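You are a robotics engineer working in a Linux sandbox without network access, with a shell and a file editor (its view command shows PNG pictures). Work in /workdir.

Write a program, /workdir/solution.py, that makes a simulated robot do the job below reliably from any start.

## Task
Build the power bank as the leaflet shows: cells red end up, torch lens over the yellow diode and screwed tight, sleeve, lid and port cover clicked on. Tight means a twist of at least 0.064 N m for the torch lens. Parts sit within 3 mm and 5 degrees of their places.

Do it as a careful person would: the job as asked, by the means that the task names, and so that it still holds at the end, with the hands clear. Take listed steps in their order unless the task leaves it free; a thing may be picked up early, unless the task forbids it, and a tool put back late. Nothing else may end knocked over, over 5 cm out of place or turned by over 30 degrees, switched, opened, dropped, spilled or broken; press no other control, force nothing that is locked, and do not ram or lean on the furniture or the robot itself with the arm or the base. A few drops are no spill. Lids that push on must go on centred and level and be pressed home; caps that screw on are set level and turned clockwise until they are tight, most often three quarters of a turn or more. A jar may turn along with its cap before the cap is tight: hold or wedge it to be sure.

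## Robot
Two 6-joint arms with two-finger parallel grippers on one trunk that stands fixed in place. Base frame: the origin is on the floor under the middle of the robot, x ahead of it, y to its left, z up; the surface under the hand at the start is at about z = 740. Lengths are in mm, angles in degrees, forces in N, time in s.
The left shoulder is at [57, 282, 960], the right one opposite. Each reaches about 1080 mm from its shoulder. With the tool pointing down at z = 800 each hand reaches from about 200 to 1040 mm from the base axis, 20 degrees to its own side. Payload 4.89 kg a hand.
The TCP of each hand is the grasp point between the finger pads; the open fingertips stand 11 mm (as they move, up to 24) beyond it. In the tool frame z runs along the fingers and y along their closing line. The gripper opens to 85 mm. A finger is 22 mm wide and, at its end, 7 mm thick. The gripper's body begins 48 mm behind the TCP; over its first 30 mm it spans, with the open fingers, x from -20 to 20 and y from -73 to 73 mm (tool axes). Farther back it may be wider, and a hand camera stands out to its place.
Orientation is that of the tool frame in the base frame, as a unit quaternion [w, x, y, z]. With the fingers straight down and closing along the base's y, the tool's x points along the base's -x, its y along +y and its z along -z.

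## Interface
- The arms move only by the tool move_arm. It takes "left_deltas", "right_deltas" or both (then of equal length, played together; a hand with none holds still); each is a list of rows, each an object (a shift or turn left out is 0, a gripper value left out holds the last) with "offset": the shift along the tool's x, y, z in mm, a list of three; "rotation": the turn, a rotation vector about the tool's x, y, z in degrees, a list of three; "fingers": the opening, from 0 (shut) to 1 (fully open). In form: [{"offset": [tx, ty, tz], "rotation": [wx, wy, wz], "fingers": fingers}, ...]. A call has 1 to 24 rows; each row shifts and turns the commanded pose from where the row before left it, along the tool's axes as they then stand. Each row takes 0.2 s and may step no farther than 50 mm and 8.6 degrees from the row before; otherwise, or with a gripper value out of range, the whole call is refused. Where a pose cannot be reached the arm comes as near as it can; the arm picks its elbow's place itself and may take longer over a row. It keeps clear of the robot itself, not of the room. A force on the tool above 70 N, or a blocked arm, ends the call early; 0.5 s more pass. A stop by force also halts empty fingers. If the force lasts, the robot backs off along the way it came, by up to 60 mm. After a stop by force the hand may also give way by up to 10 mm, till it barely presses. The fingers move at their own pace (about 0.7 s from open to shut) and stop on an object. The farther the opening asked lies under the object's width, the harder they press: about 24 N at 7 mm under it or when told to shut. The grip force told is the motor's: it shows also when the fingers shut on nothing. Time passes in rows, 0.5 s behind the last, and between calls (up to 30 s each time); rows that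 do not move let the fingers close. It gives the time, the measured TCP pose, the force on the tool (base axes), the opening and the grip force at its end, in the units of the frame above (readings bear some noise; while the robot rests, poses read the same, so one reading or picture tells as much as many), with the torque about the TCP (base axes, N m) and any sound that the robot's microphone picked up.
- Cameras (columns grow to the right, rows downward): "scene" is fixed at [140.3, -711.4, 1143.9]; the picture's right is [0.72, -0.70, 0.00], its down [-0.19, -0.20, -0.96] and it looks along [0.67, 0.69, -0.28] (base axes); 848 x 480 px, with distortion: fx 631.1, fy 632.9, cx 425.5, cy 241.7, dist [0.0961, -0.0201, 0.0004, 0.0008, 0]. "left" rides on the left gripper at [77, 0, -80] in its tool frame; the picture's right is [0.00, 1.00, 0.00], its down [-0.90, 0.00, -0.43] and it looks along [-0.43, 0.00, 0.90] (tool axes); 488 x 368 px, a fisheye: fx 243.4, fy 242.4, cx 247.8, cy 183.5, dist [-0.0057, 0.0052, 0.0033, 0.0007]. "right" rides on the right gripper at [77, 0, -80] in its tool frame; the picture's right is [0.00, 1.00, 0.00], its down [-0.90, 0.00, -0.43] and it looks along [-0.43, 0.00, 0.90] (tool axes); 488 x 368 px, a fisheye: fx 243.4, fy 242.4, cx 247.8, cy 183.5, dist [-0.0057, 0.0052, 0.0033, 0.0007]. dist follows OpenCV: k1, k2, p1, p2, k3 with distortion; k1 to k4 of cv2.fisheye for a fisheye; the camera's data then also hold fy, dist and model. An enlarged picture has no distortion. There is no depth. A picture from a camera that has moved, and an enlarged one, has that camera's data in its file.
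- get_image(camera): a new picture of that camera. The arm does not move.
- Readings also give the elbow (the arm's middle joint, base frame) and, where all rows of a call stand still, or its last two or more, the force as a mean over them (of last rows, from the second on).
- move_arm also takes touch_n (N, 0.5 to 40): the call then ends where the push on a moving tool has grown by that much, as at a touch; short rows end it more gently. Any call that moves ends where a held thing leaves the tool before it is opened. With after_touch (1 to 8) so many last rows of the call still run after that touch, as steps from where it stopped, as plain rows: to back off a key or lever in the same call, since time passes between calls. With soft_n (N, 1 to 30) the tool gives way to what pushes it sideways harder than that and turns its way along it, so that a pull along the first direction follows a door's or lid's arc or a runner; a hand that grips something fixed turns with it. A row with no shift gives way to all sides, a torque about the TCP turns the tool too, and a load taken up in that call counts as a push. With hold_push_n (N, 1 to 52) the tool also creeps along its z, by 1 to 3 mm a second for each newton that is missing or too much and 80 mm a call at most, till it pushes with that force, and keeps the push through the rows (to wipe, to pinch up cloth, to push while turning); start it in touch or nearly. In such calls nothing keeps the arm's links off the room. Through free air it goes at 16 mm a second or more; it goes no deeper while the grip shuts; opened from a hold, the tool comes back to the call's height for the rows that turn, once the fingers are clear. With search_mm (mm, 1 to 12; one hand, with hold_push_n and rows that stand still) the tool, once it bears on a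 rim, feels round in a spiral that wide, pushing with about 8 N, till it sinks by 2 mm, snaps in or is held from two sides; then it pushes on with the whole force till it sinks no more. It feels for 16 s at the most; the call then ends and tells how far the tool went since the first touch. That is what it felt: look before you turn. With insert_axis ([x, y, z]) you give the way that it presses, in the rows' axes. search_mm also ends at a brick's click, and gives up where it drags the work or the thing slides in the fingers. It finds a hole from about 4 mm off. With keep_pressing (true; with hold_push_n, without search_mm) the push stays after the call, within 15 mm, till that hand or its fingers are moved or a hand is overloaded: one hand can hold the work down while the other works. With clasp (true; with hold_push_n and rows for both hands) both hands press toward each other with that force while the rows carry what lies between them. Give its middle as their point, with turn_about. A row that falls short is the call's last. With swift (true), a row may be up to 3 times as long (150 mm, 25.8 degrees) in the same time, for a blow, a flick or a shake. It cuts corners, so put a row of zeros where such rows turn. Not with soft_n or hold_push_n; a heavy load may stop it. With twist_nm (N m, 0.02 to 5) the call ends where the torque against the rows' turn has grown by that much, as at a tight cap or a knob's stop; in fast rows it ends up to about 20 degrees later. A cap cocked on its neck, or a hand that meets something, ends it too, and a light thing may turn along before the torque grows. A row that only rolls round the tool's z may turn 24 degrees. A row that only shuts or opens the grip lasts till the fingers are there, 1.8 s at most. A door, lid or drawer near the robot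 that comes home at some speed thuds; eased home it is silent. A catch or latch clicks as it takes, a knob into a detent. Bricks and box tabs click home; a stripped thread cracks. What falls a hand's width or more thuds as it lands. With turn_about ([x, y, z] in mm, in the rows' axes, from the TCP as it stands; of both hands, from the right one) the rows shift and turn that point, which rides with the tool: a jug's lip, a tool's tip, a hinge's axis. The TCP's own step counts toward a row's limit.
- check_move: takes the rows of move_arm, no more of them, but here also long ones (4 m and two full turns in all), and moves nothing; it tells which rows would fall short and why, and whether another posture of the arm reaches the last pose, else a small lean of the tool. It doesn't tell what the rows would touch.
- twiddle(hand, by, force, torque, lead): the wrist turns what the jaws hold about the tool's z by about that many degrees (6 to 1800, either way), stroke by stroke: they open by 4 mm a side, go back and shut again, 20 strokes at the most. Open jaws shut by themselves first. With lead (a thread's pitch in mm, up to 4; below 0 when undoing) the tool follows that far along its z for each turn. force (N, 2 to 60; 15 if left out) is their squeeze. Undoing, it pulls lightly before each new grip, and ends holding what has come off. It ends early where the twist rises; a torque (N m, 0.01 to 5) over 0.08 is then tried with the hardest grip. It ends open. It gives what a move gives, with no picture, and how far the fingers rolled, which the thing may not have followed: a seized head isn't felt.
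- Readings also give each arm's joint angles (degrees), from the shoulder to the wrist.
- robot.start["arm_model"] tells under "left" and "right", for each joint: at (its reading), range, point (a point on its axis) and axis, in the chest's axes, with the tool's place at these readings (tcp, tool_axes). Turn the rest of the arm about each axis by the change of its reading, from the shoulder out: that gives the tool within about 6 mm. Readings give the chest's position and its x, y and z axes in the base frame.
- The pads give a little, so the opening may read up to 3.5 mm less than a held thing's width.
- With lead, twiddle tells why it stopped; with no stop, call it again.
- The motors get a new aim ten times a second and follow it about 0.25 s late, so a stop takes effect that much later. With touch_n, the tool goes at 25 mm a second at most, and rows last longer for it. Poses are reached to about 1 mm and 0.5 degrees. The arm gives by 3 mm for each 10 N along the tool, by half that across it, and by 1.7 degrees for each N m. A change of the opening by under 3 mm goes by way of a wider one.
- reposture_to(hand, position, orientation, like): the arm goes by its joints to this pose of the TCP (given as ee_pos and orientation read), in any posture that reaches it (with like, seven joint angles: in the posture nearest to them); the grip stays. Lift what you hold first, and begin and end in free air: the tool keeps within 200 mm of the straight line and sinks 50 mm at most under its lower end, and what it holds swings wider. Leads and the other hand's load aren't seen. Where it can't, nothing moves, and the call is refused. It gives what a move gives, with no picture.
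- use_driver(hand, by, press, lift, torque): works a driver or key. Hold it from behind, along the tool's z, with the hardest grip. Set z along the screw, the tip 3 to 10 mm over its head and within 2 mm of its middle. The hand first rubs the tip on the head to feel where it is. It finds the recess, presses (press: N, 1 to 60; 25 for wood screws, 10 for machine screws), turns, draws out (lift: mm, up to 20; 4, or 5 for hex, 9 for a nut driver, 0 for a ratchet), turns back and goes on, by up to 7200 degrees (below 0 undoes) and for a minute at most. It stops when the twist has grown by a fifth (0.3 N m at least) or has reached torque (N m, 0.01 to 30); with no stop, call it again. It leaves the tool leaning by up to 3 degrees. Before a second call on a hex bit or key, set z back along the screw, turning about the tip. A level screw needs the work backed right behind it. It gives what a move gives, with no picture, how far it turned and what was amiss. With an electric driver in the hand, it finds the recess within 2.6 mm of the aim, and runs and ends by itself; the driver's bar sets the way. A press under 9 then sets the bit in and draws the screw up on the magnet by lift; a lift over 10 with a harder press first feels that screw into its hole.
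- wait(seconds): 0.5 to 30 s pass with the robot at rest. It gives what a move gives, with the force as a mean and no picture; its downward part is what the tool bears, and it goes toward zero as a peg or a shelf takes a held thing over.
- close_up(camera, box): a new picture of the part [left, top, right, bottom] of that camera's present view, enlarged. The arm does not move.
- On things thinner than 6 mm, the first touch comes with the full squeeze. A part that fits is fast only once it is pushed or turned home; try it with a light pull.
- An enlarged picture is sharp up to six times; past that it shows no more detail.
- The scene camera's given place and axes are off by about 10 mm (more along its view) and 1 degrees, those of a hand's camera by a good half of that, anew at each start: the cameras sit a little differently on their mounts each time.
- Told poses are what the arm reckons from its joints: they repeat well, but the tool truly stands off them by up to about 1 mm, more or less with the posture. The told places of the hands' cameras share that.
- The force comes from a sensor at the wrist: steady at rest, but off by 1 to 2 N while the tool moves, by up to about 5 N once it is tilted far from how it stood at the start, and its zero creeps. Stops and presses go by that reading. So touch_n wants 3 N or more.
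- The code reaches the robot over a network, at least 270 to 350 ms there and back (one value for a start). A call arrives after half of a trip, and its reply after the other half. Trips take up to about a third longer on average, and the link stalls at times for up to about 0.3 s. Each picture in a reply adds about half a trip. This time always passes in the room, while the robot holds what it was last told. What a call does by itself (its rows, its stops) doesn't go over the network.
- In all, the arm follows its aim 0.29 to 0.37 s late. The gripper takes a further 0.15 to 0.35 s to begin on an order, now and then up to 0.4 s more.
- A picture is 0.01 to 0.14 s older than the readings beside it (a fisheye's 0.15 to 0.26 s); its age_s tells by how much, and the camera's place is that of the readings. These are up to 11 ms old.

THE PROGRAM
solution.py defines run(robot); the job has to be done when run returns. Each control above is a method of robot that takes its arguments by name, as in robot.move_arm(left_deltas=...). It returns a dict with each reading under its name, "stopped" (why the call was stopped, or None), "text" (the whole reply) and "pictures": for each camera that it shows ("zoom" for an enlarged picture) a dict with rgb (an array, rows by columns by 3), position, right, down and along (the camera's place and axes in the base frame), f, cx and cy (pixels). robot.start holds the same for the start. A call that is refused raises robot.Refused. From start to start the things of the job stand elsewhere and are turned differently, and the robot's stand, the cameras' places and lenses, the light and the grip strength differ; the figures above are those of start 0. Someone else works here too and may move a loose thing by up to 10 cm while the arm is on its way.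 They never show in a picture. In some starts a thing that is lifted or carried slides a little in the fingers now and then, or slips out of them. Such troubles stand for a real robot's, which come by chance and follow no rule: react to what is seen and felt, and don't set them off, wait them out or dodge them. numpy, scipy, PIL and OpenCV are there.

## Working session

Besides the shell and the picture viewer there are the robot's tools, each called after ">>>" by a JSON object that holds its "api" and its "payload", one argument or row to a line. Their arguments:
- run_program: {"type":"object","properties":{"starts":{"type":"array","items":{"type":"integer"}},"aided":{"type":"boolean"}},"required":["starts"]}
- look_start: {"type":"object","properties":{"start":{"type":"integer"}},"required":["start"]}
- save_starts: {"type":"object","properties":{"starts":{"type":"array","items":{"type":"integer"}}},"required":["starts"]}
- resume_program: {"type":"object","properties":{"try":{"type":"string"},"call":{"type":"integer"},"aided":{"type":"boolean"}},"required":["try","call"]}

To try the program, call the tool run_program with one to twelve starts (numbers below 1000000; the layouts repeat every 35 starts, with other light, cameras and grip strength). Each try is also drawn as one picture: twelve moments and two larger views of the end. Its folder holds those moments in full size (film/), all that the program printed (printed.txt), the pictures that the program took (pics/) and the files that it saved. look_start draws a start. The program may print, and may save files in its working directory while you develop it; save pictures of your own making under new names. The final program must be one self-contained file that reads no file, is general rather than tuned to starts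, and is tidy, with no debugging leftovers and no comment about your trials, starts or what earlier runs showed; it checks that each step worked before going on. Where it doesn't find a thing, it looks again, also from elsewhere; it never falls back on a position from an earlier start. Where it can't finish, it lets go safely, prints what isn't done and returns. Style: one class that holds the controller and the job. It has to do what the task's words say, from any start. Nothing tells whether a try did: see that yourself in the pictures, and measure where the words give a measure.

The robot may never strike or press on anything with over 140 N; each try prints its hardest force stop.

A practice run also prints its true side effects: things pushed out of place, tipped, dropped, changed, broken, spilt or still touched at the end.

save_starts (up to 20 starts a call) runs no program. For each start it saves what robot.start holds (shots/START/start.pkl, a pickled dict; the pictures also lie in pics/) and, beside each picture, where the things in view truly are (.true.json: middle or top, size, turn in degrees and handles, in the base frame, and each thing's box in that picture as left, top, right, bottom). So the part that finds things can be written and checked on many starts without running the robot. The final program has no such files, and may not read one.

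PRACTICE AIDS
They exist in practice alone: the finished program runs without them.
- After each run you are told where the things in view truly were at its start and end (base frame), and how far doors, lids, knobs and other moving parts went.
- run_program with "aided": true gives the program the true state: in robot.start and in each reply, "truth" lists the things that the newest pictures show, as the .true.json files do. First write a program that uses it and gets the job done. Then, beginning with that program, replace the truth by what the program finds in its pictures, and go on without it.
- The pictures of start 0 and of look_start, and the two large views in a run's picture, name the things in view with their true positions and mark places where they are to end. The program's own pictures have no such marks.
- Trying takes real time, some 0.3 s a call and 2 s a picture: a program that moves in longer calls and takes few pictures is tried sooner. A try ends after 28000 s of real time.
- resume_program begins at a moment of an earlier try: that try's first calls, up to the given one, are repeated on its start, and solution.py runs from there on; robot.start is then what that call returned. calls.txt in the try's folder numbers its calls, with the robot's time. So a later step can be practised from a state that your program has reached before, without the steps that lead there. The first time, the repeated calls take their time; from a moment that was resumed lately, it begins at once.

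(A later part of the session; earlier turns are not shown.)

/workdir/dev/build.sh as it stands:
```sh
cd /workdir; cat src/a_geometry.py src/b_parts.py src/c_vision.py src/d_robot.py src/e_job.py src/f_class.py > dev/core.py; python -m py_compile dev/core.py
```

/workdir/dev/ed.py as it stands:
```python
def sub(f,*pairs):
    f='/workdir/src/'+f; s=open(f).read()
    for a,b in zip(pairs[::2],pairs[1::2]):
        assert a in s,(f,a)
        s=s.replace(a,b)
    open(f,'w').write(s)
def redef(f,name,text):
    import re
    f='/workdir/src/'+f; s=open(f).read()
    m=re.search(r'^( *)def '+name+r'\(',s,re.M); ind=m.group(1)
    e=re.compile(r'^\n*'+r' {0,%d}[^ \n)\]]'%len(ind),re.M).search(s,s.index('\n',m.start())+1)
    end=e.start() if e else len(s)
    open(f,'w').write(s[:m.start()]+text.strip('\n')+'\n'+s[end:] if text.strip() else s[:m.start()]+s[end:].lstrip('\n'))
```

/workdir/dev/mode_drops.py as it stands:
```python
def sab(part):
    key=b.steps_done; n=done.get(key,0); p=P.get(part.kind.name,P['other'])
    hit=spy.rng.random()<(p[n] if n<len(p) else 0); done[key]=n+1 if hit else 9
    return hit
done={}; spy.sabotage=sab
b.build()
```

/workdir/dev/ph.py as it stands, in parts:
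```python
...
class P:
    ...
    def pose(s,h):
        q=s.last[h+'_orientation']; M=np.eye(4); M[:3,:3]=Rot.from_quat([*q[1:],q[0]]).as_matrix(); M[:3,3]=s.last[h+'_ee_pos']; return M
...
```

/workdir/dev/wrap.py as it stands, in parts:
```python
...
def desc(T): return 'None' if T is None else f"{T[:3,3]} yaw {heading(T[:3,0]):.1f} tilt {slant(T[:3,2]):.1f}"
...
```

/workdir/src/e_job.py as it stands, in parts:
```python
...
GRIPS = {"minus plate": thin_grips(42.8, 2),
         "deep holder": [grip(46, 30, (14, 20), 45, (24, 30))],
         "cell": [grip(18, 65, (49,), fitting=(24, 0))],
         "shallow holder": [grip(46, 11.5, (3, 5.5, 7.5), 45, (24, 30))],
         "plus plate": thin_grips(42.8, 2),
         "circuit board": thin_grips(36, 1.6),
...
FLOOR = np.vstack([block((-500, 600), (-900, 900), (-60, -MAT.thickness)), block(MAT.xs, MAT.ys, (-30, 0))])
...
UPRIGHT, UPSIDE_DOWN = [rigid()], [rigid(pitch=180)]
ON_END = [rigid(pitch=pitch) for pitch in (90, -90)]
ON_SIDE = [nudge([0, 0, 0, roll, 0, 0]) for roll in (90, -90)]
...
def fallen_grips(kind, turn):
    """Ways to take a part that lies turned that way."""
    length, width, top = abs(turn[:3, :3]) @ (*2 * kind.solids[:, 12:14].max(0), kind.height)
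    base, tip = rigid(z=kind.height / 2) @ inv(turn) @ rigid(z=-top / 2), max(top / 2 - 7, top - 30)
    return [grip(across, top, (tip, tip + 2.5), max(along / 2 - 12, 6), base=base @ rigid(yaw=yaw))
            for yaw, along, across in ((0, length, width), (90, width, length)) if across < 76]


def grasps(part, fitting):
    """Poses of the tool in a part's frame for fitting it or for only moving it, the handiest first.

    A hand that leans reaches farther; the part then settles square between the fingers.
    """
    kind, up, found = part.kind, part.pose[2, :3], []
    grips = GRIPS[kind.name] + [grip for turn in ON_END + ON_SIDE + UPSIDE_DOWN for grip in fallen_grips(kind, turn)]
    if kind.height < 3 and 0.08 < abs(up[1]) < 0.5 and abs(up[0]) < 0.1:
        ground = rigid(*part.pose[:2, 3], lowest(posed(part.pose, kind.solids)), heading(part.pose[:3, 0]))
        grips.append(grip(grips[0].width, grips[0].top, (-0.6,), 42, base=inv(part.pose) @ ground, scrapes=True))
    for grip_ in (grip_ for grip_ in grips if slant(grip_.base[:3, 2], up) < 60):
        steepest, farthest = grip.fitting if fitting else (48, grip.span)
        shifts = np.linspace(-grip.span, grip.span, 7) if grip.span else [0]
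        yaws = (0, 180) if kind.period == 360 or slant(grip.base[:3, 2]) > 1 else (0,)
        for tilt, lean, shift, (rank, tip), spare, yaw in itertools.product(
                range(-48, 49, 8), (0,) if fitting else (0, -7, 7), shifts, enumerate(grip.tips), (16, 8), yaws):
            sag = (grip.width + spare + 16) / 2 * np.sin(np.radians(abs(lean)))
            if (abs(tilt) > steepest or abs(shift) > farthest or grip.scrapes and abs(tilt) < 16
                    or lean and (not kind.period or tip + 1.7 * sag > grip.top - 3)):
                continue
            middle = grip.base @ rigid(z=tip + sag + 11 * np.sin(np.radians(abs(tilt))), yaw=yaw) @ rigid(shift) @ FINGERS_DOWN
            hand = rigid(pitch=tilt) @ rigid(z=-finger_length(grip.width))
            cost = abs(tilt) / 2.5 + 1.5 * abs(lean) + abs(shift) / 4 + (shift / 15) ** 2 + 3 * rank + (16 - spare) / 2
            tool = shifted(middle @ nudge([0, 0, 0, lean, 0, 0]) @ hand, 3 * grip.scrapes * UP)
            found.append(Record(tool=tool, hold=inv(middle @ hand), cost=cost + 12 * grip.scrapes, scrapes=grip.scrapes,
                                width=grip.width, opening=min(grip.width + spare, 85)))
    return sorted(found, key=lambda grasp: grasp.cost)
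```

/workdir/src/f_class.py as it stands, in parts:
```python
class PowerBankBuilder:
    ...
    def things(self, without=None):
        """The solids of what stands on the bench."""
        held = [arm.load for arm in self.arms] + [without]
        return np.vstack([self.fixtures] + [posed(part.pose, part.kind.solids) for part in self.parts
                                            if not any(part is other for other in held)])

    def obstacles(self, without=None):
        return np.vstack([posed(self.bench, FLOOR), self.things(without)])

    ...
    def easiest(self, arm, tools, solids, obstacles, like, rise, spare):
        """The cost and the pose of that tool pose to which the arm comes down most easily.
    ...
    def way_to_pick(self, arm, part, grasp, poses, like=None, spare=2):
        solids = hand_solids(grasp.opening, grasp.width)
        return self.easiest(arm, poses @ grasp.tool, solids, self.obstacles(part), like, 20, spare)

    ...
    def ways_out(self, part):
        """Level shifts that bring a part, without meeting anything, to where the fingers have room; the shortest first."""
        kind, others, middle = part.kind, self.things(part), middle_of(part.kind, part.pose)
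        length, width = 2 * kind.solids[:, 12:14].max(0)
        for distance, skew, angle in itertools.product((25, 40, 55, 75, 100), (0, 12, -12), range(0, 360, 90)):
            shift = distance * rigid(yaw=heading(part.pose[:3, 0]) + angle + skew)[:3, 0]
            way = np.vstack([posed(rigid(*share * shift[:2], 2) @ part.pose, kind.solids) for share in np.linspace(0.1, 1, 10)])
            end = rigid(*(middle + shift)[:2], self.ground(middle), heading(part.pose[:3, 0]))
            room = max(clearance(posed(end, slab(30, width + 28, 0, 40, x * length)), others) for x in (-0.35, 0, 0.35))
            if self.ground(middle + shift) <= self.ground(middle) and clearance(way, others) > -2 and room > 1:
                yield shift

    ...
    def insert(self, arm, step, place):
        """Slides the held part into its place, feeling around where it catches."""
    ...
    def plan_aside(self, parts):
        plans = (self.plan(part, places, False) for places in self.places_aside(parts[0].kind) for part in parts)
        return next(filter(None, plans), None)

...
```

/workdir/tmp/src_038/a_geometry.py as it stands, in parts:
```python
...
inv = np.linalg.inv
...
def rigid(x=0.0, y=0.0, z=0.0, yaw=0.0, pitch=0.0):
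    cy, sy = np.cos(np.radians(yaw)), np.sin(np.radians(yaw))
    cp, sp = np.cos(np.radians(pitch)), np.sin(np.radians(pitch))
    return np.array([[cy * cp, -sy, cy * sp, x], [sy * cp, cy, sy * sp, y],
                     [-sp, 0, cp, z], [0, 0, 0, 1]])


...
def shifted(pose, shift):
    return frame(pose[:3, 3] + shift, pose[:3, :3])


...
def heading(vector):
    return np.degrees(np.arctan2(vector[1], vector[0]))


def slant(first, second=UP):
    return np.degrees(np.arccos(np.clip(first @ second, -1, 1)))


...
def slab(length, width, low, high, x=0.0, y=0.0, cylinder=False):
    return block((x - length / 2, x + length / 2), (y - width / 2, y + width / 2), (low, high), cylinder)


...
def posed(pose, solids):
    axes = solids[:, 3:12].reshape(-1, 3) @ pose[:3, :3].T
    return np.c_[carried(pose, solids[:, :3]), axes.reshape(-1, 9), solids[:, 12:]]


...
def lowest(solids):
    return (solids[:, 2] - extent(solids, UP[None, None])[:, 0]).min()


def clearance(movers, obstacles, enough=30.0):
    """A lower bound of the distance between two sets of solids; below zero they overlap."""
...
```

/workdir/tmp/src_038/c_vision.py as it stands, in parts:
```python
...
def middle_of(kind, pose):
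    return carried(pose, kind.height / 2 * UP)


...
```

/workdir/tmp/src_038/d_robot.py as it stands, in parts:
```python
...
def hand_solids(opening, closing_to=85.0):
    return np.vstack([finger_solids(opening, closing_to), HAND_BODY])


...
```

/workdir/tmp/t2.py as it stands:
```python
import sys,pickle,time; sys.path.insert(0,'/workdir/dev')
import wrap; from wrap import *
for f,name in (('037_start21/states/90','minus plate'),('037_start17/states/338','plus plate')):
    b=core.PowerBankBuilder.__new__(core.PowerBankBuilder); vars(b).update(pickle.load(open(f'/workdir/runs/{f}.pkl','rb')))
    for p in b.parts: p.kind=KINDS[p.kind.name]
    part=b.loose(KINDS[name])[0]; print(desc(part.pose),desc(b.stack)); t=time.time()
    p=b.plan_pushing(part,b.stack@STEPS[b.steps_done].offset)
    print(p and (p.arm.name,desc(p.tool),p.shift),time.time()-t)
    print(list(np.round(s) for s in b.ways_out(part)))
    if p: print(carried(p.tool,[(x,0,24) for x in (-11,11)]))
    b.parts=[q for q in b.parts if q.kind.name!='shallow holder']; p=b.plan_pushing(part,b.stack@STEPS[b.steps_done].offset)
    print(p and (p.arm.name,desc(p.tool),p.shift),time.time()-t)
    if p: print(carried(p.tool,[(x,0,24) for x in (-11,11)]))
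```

```bash
cd /workdir; cat > tmp/e1.py <<'EOF'
import sys; sys.path.insert(0,'/workdir/dev')
from ed import *
s=open('/workdir/src/e_job.py').read()
a=s.index('def grasps(part, fitting):'); b=s.index('        steepest, farthest = grip.fitting')
s=s[:a]+'''def grips_from_above(part):
    """The grips that suit a part as it lies. A thin part with one long edge propped up is taken with level fingers."""
    kind, up = part.kind, part.pose[2, :3]
    grips = GRIPS[kind.name] + [grip for turn in ON_END + ON_SIDE + UPSIDE_DOWN for grip in fallen_grips(kind, turn)]
    if kind.height < 3 and 0.08 < abs(up[1]) < 0.5 and abs(up[0]) < 0.1:
        ground = rigid(*part.pose[:2, 3], lowest(posed(part.pose, kind.solids)), heading(part.pose[:3, 0]))
        grips.append(grip(grips[0].width, grips[0].top, (-0.6,), 42, base=inv(part.pose) @ ground, scrapes=True))
    return [grip for grip in grips if slant(grip.base[:3, 2], up) < 60]


def grasps(part, fitting):
    """Poses of the tool in a part's frame for fitting it or for only moving it, the handiest first.

    A hand that leans reaches farther; the part then settles square between the fingers.
    """
    kind, found = part.kind, []
    for grip in grips_from_above(part):
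'''+s[b:]
open('/workdir/src/e_job.py','w').write(s)
sub('e_job.py','''            found.append(Record(tool=tool, hold=inv(middle @ hand), cost=cost + 12 * grip.scrapes, scrapes=grip.scrapes,
''','''            hold = inv(middle @ hand) @ (grip.base if grip.scrapes else rigid())
            found.append(Record(tool=tool, hold=hold, cost=cost + 12 * grip.scrapes, scrapes=grip.scrapes,
''')
EOF
python tmp/e1.py; sh dev/build.sh; cat >> tmp/t2.py <<'EOF'
    if p and name=='plus plate': part.pose=shifted(part.pose,p.shift)
    p=b.plan_aside([part]); print('aside',p and (p.arm.name,desc(p.pick),p.cost))
EOF
OMP_NUM_THREADS=1 python tmp/t2.py
```

```text
[ 814.03 -111.6   754.26] yaw 75.2 tilt 17.5 [865.35 -45.07 748.  ] yaw -89.9 tilt 0.0
('right', '[ 849.87 -121.34  785.27] yaw -104.8 tilt 156.0', array([-24.17,   6.4 ,  -0.  ])) 0.01651597023010254
[array([-24.,   6.,  -0.]), array([-22.,  11.,  -0.]), array([-36.,  18.,  -0.]), array([-49.,  25.,  -0.])]
[[ 849.94 -121.06  758.87]
 [ 844.8  -140.49  767.82]]
('right', '[ 796.21 -177.74  775.78] yaw 165.2 tilt 180.0', array([ 6.4 , 24.17, -0.  ])) 0.09018206596374512
[[ 806.85 -180.56  751.78]
 [ 785.58 -174.93  751.78]]
aside ('right', '[ 811.6  -117.28  774.41] yaw -104.8 tilt 164.0', np.float64(44.0653886830182))
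[907.69 -42.06 753.6 ] yaw 89.8 tilt 14.8 [863.58 -44.56 748.  ] yaw -90.6 tilt 0.0
None 0.9366536140441895
[array([25., -0., -0.]), array([40., -0., -0.]), array([39.,  8., -0.]), array([39., -8., -0.]), array([55., -0., -0.]), array([ 11., -54.,  -0.]), array([54., 11., -0.]), array([ 54., -12.,  -0.]), array([75., -0., -0.]), array([73., 15., -0.]), array([ 73., -16.,  -0.])]
None 2.0632286071777344
aside None
```

```bash
cd /workdir; cat >> tmp/t2.py <<'EOF'
kind=part.kind; others=b.things(part); middle=middle_of(kind,part.pose); length,width=107,42.8
for d in (-25,-40,-55,-75,25,40,55):
    shift=np.array([0,d,0]); way = np.vstack([posed(rigid(*share * shift[:2], 2) @ part.pose, kind.solids) for share in np.linspace(0.1, 1, 10)])
    end = rigid(*(middle + shift)[:2], b.ground(middle), heading(part.pose[:3, 0]))
    print(d,clearance(way,others),[clearance(posed(end, slab(30, width + 28, 0, 40, x * length)), others) for x in (-0.35, 0, 0.35)])
for p in b.parts: print(p.kind.name,desc(p.pose))
EOF
OMP_NUM_THREADS=1 python tmp/t2.py | tail -28
```

```text
None 1.3688762187957764
aside None
-25 -0.7125370713854569 [np.float64(-10.423980024764655), np.float64(-15.023946081749084), np.float64(-14.861838219803587)]
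-40 -0.713460181703681 [np.float64(-4.999999997589889), np.float64(-15.033348711332799), np.float64(-14.871240849387302)]
-55 -0.7085909973270219 [np.float64(0.7714327973729169), np.float64(-14.9893302454649), np.float64(-14.880643478971017)]
-75 -5.958411233370923 [np.float64(-9.107648777824359), np.float64(-4.999999997589889), np.float64(-14.893180318415968)]
25 -0.7094600369914428 [np.float64(-15.154711845082204), np.float64(-14.992603983136704), np.float64(-7.06153615091479)]
40 -9.476819336491015 [np.float64(-15.14530921549849), np.float64(-14.983201353552989), np.float64(-8.87908121936664)]
55 -9.485727986736775 [np.float64(-15.135906585914775), np.float64(-12.371411856994683), np.float64(-14.570708759138991)]
jig [863.36 -45.44 748.  ] yaw -90.1 tilt 0.0
sleeve [913.32 238.94 748.24] yaw 89.9 tilt 0.0
lid [912.57  99.65 748.57] yaw -89.9 tilt 0.0
deep holder [864.49 -44.63 754.46] yaw 90.0 tilt 0.4
circuit board [ 924.95 -199.42  755.5 ] yaw -90.0 tilt 0.0
cell [874.55 -23.16 753.87] yaw 30.2 tilt 0.0
cell [874.5  -44.28 753.76] yaw 14.9 tilt 0.0
cell [874.28  -1.33 753.76] yaw 30.1 tilt 0.0
cell [873.76 -65.95 753.76] yaw 14.8 tilt 0.0
cell [874.29 -87.47 753.87] yaw 14.8 tilt 0.0
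cell [851.08 -88.04 753.67] yaw -30.0 tilt 0.0
cell [851.16 -66.69 753.7 ] yaw -29.9 tilt 0.0
cell [851.58 -24.31 753.83] yaw -30.2 tilt 0.1
cell [851.82 -45.47 753.8 ] yaw -30.1 tilt 0.0
cell [853.04  -1.82 753.83] yaw 14.8 tilt 0.0
port cover [ 909.79 -348.5   748.  ] yaw 84.6 tilt 0.0
torch lens [ 924.17 -299.49  747.99] yaw -0.1 tilt 0.0
minus plate [864.11 -44.3  753.03] yaw 90.4 tilt 0.2
plus plate [907.69 -42.06 753.6 ] yaw 89.8 tilt 14.8
```

```bash
cd /workdir; cat > tmp/e1.py <<'EOF'
import sys; sys.path.insert(0,'/workdir/dev')
from ed import *
sub('f_class.py','(25, 40, 55, 75, 100), (0, 12, -12)','range(25, 110, 12), (0, 12, -12)')
EOF
python tmp/e1.py; sh dev/build.sh; OMP_NUM_THREADS=1 python tmp/t2.py | head -20 | cut -c1-300
```

```text
[ 814.03 -111.6   754.26] yaw 75.2 tilt 17.5 [865.35 -45.07 748.  ] yaw -89.9 tilt 0.0
('right', '[ 849.87 -121.34  785.27] yaw -104.8 tilt 156.0', array([-24.17,   6.4 ,  -0.  ])) 0.026380300521850586
[array([-24.,   6.,  -0.]), array([-22.,  11.,  -0.]), array([-33.,  17.,  -0.]), array([-44.,  22.,  -0.])]
[[ 849.94 -121.06  758.87]
 [ 844.8  -140.49  767.82]]
('right', '[ 796.21 -177.74  775.78] yaw 165.2 tilt 180.0', array([ 6.4 , 24.17, -0.  ])) 0.22485089302062988
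[[ 806.85 -180.56  751.78]
 [ 785.58 -174.93  751.78]]
aside ('right', '[ 811.6  -117.28  774.41] yaw -104.8 tilt 164.0', np.float64(44.0653886830182))
[907.69 -42.06 753.6 ] yaw 89.8 tilt 14.8 [863.58 -44.56 748.  ] yaw -90.6 tilt 0.0
('right', '[922.13  26.39 774.75] yaw 179.8 tilt 164.0', array([ -0.18, -49.  ,  -0.  ])) 0.4624948501586914
[array([25., -0., -0.]), array([37., -0., -0.]), array([36.,  8., -0.]), array([36., -8., -0.]), array([ -0., -49.,  -0.]), array([49., -0., -0.]), array([ 10., -48.,  -0.]), array([48., 10., -0.]), array([ 48., -10.,  -0.]), array([61., -0., -0.]), array([60., 12., -0.]), array([ 60., -13.,  -0.]),
[[939.31  26.32 754.71]
 [918.17  26.4  748.64]]
('right', '[917.13  26.41 776.06] yaw 179.8 tilt 164.0', array([ -0.18, -49.  ,  -0.  ])) 0.9448103904724121
[[934.31  26.34 756.03]
 [913.17  26.42 749.96]]
aside ('right', '[ 908.14 -125.18  774.69] yaw -90.2 tilt 164.0', np.float64(56.71409610138268))
-25 -5.960511883150849 [np.float64(-9.107644871743267), np.float64(-4.999999997589889), np.float64(-15.073941964405169)]
-40 -5.955260471771512 [np.float64(-9.107703482637506), np.float64(4.221330021491319), np.float64(-15.044857408949825)]
```

>>> {"api": "resume_program", "payload": {
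  "try": "037_start21",
  "call": 90,
  "aided": true
}}

```text
start 21: the program ran to its end; ended at 460 s after 59 calls; force stops 0; side effects: none; picture: runs/039_start21/film.png
truly, at the start (base frame, mm): minus plate middle [760.0, -200.0, 757.0], turned -90.0 degrees; deep cell holder middle [692.0, -68.0, 762.0], turned -5.0 degrees; battery cell middle [745.0, 255.0, 780.0], turned -90.0 degrees; battery cell middle [745.0, 213.0, 780.0], turned -43.0 degrees; battery cell middle [745.0, 171.0, 780.0], turned 4.0 degrees; battery cell middle [745.0, 129.0, 780.0], turned 51.0 degrees; battery cell middle [745.0, 87.0, 780.0], turned 98.0 degrees; battery cell middle [805.0, 255.0, 780.0], turned 145.0 degrees; battery cell middle [805.0, 213.0, 780.0], turned -168.0 degrees; battery cell middle [805.0, 171.0, 780.0], turned -121.0 degrees; battery cell middle [805.0, 129.0, 780.0], turned -74.0 degrees; battery cell middle [805.0, 87.0, 780.0], turned -27.0 degrees; shallow cell holder middle [842.0, -200.0, 758.0], turned -90.0 degrees; plus plate middle [842.0, -340.0, 757.0], turned -90.0 degrees; circuit board middle [925.0, -200.0, 760.0], turned -90.0 degrees; case sleeve middle [915.0, 240.0, 785.0], turned -90.0 degrees
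truly, at the end (base frame, mm): minus plate middle [864.0, -44.0, 753.0], turned -90.0 degrees; deep cell holder middle [692.0, -68.0, 762.0], turned -5.0 degrees; battery cell middle [745.0, 255.0, 780.0], turned -90.0 degrees; battery cell middle [745.0, 213.0, 780.0], turned -43.0 degrees; battery cell middle [745.0, 171.0, 780.0], turned 4.0 degrees; battery cell middle [745.0, 129.0, 780.0], turned 51.0 degrees; battery cell middle [745.0, 87.0, 780.0], turned 98.0 degrees; battery cell middle [805.0, 255.0, 780.0], turned 145.0 degrees; battery cell middle [805.0, 213.0, 780.0], turned -168.0 degrees; battery cell middle [805.0, 171.0, 780.0], turned -121.0 degrees; battery cell middle [805.0, 129.0, 780.0], turned -74.0 degrees; battery cell middle [805.0, 87.0, 780.0], turned -27.0 degrees; shallow cell holder middle [842.0, -200.0, 758.0], turned -90.0 degrees; plus plate middle [842.0, -340.0, 757.0], turned -90.0 degrees; circuit board middle [925.0, -200.0, 760.0], turned -90.0 degrees; case sleeve middle [915.0, 240.0, 785.0], turned -90.0 degrees
Trying again: the minus plate was not caught.
Trying again: the minus plate was not caught.
calls 149 pics 18 real s 165 cpu 53
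```

```bash
cd /workdir; grep -v "pic#\|visit>travel\|plan .*None" runs/039_start21/log.txt | head -90 | cut -c1-230
```

```text
    ===== STEP 0 minus plate at call 90 real 0
    attempt at call 90
    plan aside0 minus plate [ 814.03 -111.6   754.26] yaw 75.2 tilt 17.5 2.0s right cost 44.1 grasp [-6.1 -5.2 19.5] tilt 24 open 58.8 rolls 66 21
91 t264/5 r rearrange>pick>travel n13 at [811.6, -117.1, 852.2] F [-0.2, -0.2, -0.4] Tz 0.02 w 59.3  
    glance True moved [-0.    0.07 -0.02] [0.19 0.07 0.02] sc 1.0 | mid [ 813.7 -111.5  755.2] true [814.0, -111.0, 755.0] -105.0 17
93 t270/8 r rearrange>pick>lower n17 at [811.7, -116.6, 773.3] F [-0.1, -0.1, 0.1] Tz 0.03 w 59.3  
    lowered True off [ 0.04  0.61 -1.11] [ 0.22  0.02 -0.2 ] slack 154
94 t272/10 r rearrange>pick>lower n6 at [811.7, -116.7, 770.5] F [-0.4, 0.0, 0.9] Tz 0.04 w 59.3 TOUCH 
    lowered True off [0.04 0.51 1.09] [ 0.13 -0.05 -0.19] slack 154
95 t275/14 r rearrange>pick>grip n1 at [814.8, -118.4, 783.2] F [4.8, -3.4, 22.7] Tz 0.02 w 21.6  
96 t278/17 r rearrange>pick>let_go n4 at [811.9, -117.4, 800.0] F [-0.3, -0.6, -0.1] Tz 0.03 w 58.8  
    TROUBLE the minus plate was not caught
    SEARCH minus plate 3 [-51. -67.   0.]
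    candidates ['[ 812. -110.  754.] tilt 18 sc 1.00', '[ 807. -131.  754.] tilt 16 sc 0.71']
    INSPECT minus plate pics 2 from [ 811.84 -109.79  754.03] -> True [ 811.81 -109.87  753.73] yaw 76.1 tilt 16.5 sc 1.00 vis 1.00 (0, 50) [ 811.81 -109.87  753.73] yaw 76.1 tilt 16.5 | mid [ 811.5 -109.8  754.7] true [811.0, -10
    SEARCH END missing 0
    attempt at call 108
    plan aside0 minus plate [ 811.81 -109.87  753.73] yaw 76.1 tilt 16.5 3.1s right cost 54.2 grasp [-6.1  -5.   19.93] tilt 23 open 58.8 rolls 67 21
109 t334/69 r rearrange>pick>travel n13 at [810.0, -115.6, 851.6] F [-0.1, -0.6, 0.2] Tz 0.03 w 58.8  
    glance True moved [0.21 0.05 0.23] [0.23 0.06 0.01] sc 1.0 | mid [ 811.7 -109.7  754.9] true [811.0, -109.0, 755.0] -104.0 16
111 t338/72 r rearrange>pick>lower n17 at [809.6, -115.0, 775.4] F [0.1, -0.4, -0.8] Tz 0.03 w 58.8  
    lowered True off [-0.21  0.55  0.91] [-0.19 -0.3   0.05] slack 154
112 t341/73 r rearrange>pick>lower n7 at [809.9, -115.0, 771.2] F [0.1, -0.3, 1.0] Tz 0.06 w 58.8 TOUCH 
    lowered True off [0.09 0.55 1.71] [-0.1  -0.23  0.04] slack 154
113 t344/76 r rearrange>pick>grip n1 at [814.5, -116.5, 783.2] F [8.7, -3.5, 20.9] Tz 0.22 w 19.9  
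114 t347/79 r rearrange>pick>let_go n4 at [809.7, -115.6, 801.0] F [-0.8, -0.2, -0.2] Tz -0.02 w 59.3  
    TROUBLE the minus plate was not caught
    SEARCH minus plate 3 [-53. -65.   0.]
    candidates ['[ 808. -108.  755.] tilt 17 sc 1.00', '[ 805. -129.  754.] tilt 17 sc 0.71']
    INSPECT minus plate pics 9 from [ 808.19 -108.    754.62] -> True [ 808.4  -107.86  753.68] yaw 79.5 tilt 15.6 sc 1.00 vis 1.00 (0, 50) [ 808.4  -107.86  753.68] yaw 79.5 tilt 15.6 | mid [ 808.1 -107.8  754.6] true [808.0, -10
    SEARCH END missing 0
    attempt at call 126
    plan aside0 minus plate [ 808.4  -107.86  753.68] yaw 79.5 tilt 15.6 2.2s right cost 48.1 grasp [-20.13  -4.83  20.25] tilt 22 open 58.8 rolls 72 21
127 t400/128 r rearrange>pick>travel n12 at [803.7, -127.8, 851.5] F [-0.7, -0.1, -0.6] Tz 0.01 w 59.3  
    glance True moved [0.06 0.01 0.32] [0.26 0.06 0.04] sc 1.0 | mid [ 808.2 -107.8  755. ] true [808.0, -107.0, 755.0] -101.0 15
129 t405/131 r rearrange>pick>lower n17 at [804.7, -127.0, 775.2] F [-0.3, -0.4, -0.5] Tz 0.02 w 59.3  
    lowered True off [0.61 0.47 0.36] [ 0.21 -0.23 -0.25] slack 160
130 t407/132 r rearrange>pick>lower n7 at [804.2, -127.6, 770.2] F [0.1, -0.7, 0.8] Tz 0.04 w 59.3  
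    lowered True off [ 0.11 -0.13  0.36] [-0.08  0.29 -0.3 ] slack 160
131 t410/134 r rearrange>pick>grip n1 at [805.0, -127.8, 772.5] F [1.6, -1.6, 3.8] Tz 0.04 w 41.5  
132 t414/138 r rearrange>put_aside>travel n15 at [612.2, -183.4, 855.1] F [0.7, 0.0, -0.4] Tz 0.02 w 41.5  
133 t419/141 r rearrange>put_aside>lower n21 at [613.2, -183.8, 773.8] F [-0.1, -0.2, -0.1] Tz 0.04 w 41.5  
    lowered True off [0.69 0.57 0.05] [ 0.14 -0.03  0.09] slack 396
134 t422/142 r rearrange>put_aside>lower n13 at [613.2, -183.9, 764.9] F [-0.2, -0.7, 0.2] Tz 0.04 w 41.5 TOUCH 
    lowered True off [0.69 0.47 9.15] [ 0.14 -0.03  0.09] slack 396
135 t424/144 r rearrange>put_aside>let_go n4 at [612.8, -183.8, 795.2] F [0.0, -0.4, -0.5] Tz 0.03 w 56.9  
    attempt at call 135
    plan fit minus plate [ 629.94 -174.33  740.  ] yaw 29.9 tilt 0.0 0.5s right cost 41.1 grasp [-6.11  0.   26.75] tilt 16 open 58.8 rolls 21 78
    measure jig [865.35 -45.07 747.54] yaw -89.9 tilt 0.1 d [-0.    0.01 -0.46] [ 0.02 -0.05 -0.01] sc 1.00 
136 t427/146 r fit>pick>travel n7 at [624.7, -177.2, 851.7] F [-0.7, -0.8, 0.4] Tz 0.04 w 56.9  
    detect minus plate ['[ 630.9  -174.21  740.49] yaw 29.9 tilt 0.0 sc 1.00'] | mid [ 630.9 -174.2  741.5] true [631.0, -174.0, 741.0] -150.0 0
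138 t433/149 r fit>pick>lower n21 at [625.4, -177.2, 766.2] F [-0.5, -0.6, -0.2] Tz 0.04 w 56.9  
    lowered True off [-0.21  0.05 -1.04] [ 0.13 -0.04  0.07] slack 381
139 t435/150 r fit>pick>lower n6 at [624.8, -177.8, 761.8] F [-0.3, -0.9, 0.7] Tz 0.03 w 56.9  
    lowered True off [-0.81 -0.55 -0.44] [ 0.13 -0.04  0.07] slack 381
140 t438/152 r fit>pick>grip n1 at [624.4, -177.6, 764.5] F [-1.8, -0.7, 7.1] Tz -0.01 w 42.7  
141 t442/155 r fit>travel n17 at [864.9, -51.1, 854.0] F [-0.4, -0.9, -0.5] Tz 0.03 w 42.7  
    measure minus plate [865.3  -43.67 829.74] yaw 90.0 tilt 0.4 d [ 1.16 -0.52 -0.55] [ 0.02  0.04 -0.28] sc 0.99 | mid [865.3 -43.7 830.7] true [865.0, -43.0, 831.0] -90.0 0
143 t446/158 r fit>insert n10 at [864.0, -51.6, 786.3] F [-0.1, -0.5, 0.1] Tz 0.02 w 42.7  
144 t447/159 r fit>insert>lower n3 at [864.1, -51.8, 783.7] F [0.0, -0.6, 0.0] Tz 0.03 w 42.7  
    lowered True off [-0.76  0.57 -0.18] [-0.03  0.02  0.18] slack 66
145 t450/160 r fit>fasten>let_go n4 at [864.1, -51.8, 813.1] F [0.2, -0.5, -0.8] Tz 0.01 w 55.2  
146 t452/161 r fit>confirm>travel n7 at [864.2, -52.0, 852.4] F [0.3, 0.1, -0.5] Tz 0.04 w 85.2  
    measure minus plate [864.36 -45.61 752.78] yaw 90.1 tilt 0.5 d [-0.54  0.99  0.78] [-0.06  0.54  0.01] sc 1.00 | mid [864.4 -45.6 753.8] true [864.0, -44.0, 753.0] -90.0 0
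148 t457/164 r withdraw>travel n18 at [461.0, -401.0, 1020.1] F [0.0, -0.7, 0.1] Tz 0.01 w 85.2  
149 t460/165 l withdraw>travel n5 at [460.6, 399.8, 1019.7] F [0.8, -0.3, 1.0] Tz -0.03 w 85.2  
```

```bash
cd /workdir; cat > tmp/e1.py <<'EOF'
import sys; sys.path.insert(0,'/workdir/dev')
from ed import *
sub('f_class.py','''        solids = hand_solids(grasp.opening, grasp.width)
        return self.easiest(arm, poses @ grasp.tool, solids, self.obstacles(part), like, 20, spare)''',
'''        obstacles = np.vstack([posed(self.bench, FLOOR), posed(rigid(z=6 * grasp.scrapes), self.things(part))])
        return self.easiest(arm, poses @ grasp.tool, hand_solids(grasp.opening, grasp.width), obstacles, like, 20, spare)''')
EOF
python tmp/e1.py; sh dev/build.sh; OMP_NUM_THREADS=1 python tmp/t2.py | head -20 | cut -c1-200;  echo /workdir/runs/037_start17/states/338.pkl > dev/resume.txt; cat > dev/mode.py <<'EOF'
b.last_seen=None
P={'other':[1,.4]}
exec(open('/workdir/dev/mode_drops.py').read().replace('done={}','done={b.steps_done:9}'))
EOF
```

```text
[ 814.03 -111.6   754.26] yaw 75.2 tilt 17.5 [865.35 -45.07 748.  ] yaw -89.9 tilt 0.0
('right', '[ 849.87 -121.34  785.27] yaw -104.8 tilt 156.0', array([-24.17,   6.4 ,  -0.  ])) 0.01688218116760254
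[array([-24.,   6.,  -0.]), array([-22.,  11.,  -0.]), array([-33.,  17.,  -0.]), array([-44.,  22.,  -0.])]
[[ 849.94 -121.06  758.87]
 [ 844.8  -140.49  767.82]]
('right', '[ 796.21 -177.74  775.78] yaw 165.2 tilt 180.0', array([ 6.4 , 24.17, -0.  ])) 0.13108325004577637
[[ 806.85 -180.56  751.78]
 [ 785.58 -174.93  751.78]]
aside ('right', '[ 811.14 -118.99  774.41] yaw -104.8 tilt 164.0', np.float64(48.19098149365378))
[907.69 -42.06 753.6 ] yaw 89.8 tilt 14.8 [863.58 -44.56 748.  ] yaw -90.6 tilt 0.0
('right', '[922.13  26.39 774.75] yaw 179.8 tilt 164.0', array([ -0.18, -49.  ,  -0.  ])) 0.44042038917541504
[array([25., -0., -0.]), array([37., -0., -0.]), array([36.,  8., -0.]), array([36., -8., -0.]), array([ -0., -49.,  -0.]), array([49., -0., -0.]), array([ 10., -48.,  -0.]), array([48., 10., -0.]), a
[[939.31  26.32 754.71]
 [918.17  26.4  748.64]]
('right', '[917.13  26.41 776.06] yaw 179.8 tilt 164.0', array([ -0.18, -49.  ,  -0.  ])) 0.9184598922729492
[[934.31  26.34 756.03]
 [913.17  26.42 749.96]]
aside ('right', '[ 908.09 -139.18  774.69] yaw -90.2 tilt 164.0', np.float64(64.41514923970361))
-25 -5.960511883150849 [np.float64(-9.107644871743267), np.float64(-4.999999997589889), np.float64(-15.073941964405169)]
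-40 -5.955260471771512 [np.float64(-9.107703482637506), np.float64(4.221330021491319), np.float64(-15.044857408949825)]
```

>>> {"api": "resume_program", "payload": {
  "try": "037_start17",
  "call": 338,
  "aided": true
}}

```text
start 17: the program ran to its end; ended at 2577 s after 420 calls; force stops 0; side effects: none; picture: runs/040_start17/film.png
truly, at the start (base frame, mm): minus plate middle [760.0, -200.0, 757.0], turned -90.0 degrees; deep cell holder middle [825.0, -195.0, 763.0], turned -86.0 degrees; battery cell middle [755.0, 297.0, 780.0], turned -66.0 degrees; battery cell middle [745.0, 213.0, 780.0], turned -43.0 degrees; battery cell middle [745.0, 171.0, 780.0], turned 4.0 degrees; battery cell middle [745.0, 129.0, 780.0], turned 51.0 degrees; battery cell middle [745.0, 87.0, 780.0], turned 98.0 degrees; battery cell middle [805.0, 255.0, 780.0], turned 145.0 degrees; battery cell middle [805.0, 213.0, 780.0], turned -168.0 degrees; battery cell middle [805.0, 171.0, 780.0], turned -121.0 degrees; battery cell middle [805.0, 129.0, 780.0], turned -74.0 degrees; battery cell middle [805.0, 87.0, 780.0], turned -27.0 degrees; shallow cell holder middle [694.0, -59.0, 756.0], turned 34.0 degrees; plus plate middle [842.0, -340.0, 757.0], turned -90.0 degrees; circuit board middle [925.0, -200.0, 760.0], turned -90.0 degrees; case sleeve middle [915.0, 240.0, 785.0], turned -90.0 degrees
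truly, at the end (base frame, mm): minus plate middle [865.0, -44.0, 753.0], turned -90.0 degrees; deep cell holder middle [865.0, -45.0, 769.0], turned -91.0 degrees; battery cell middle [853.0, -88.0, 786.0], turned -95.0 degrees; battery cell middle [854.0, -45.0, 786.0], turned -70.0 degrees; battery cell middle [855.0, -2.0, 786.0], turned -19.0 degrees; battery cell middle [875.0, -67.0, 786.0], turned 30.0 degrees; battery cell middle [876.0, -24.0, 786.0], turned 90.0 degrees; battery cell middle [854.0, -66.0, 786.0], turned 118.0 degrees; battery cell middle [854.0, -24.0, 786.0], turned -154.0 degrees; battery cell middle [875.0, -88.0, 786.0], turned -156.0 degrees; battery cell middle [876.0, -45.0, 786.0], turned -113.0 degrees; battery cell middle [876.0, -2.0, 786.0], turned -53.0 degrees; shallow cell holder middle [865.0, -45.0, 819.0], turned 89.0 degrees; plus plate middle [865.0, -45.0, 822.0], turned -91.0 degrees; circuit board middle [865.0, -45.0, 826.0], turned -91.0 degrees; case sleeve middle [865.0, -45.0, 795.0], turned -92.0 degrees
(test drop circuit board 3 )
Trying again: the circuit board left the fingers.
(test drop circuit board 5 )
Trying again: the circuit board left the fingers.
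Trying again: the circuit board was not caught.
Trying again: the circuit board was not caught.
Trying again: the circuit board was not caught.
Trying again: the circuit board was not caught.
(test drop sleeve 1 )
Trying again: the sleeve left the fingers.
(test drop lid 7 )
Trying again: the lid left the fingers.
Trying again: the lid did not stay where it was put.
(test drop torch lens 5 )
Trying again: the torch lens left the fingers.
(test drop port cover 5 )
Trying again: the port cover left the fingers.
The power bank is built.
calls 758 pics 128 real s 1676 cpu 521
```

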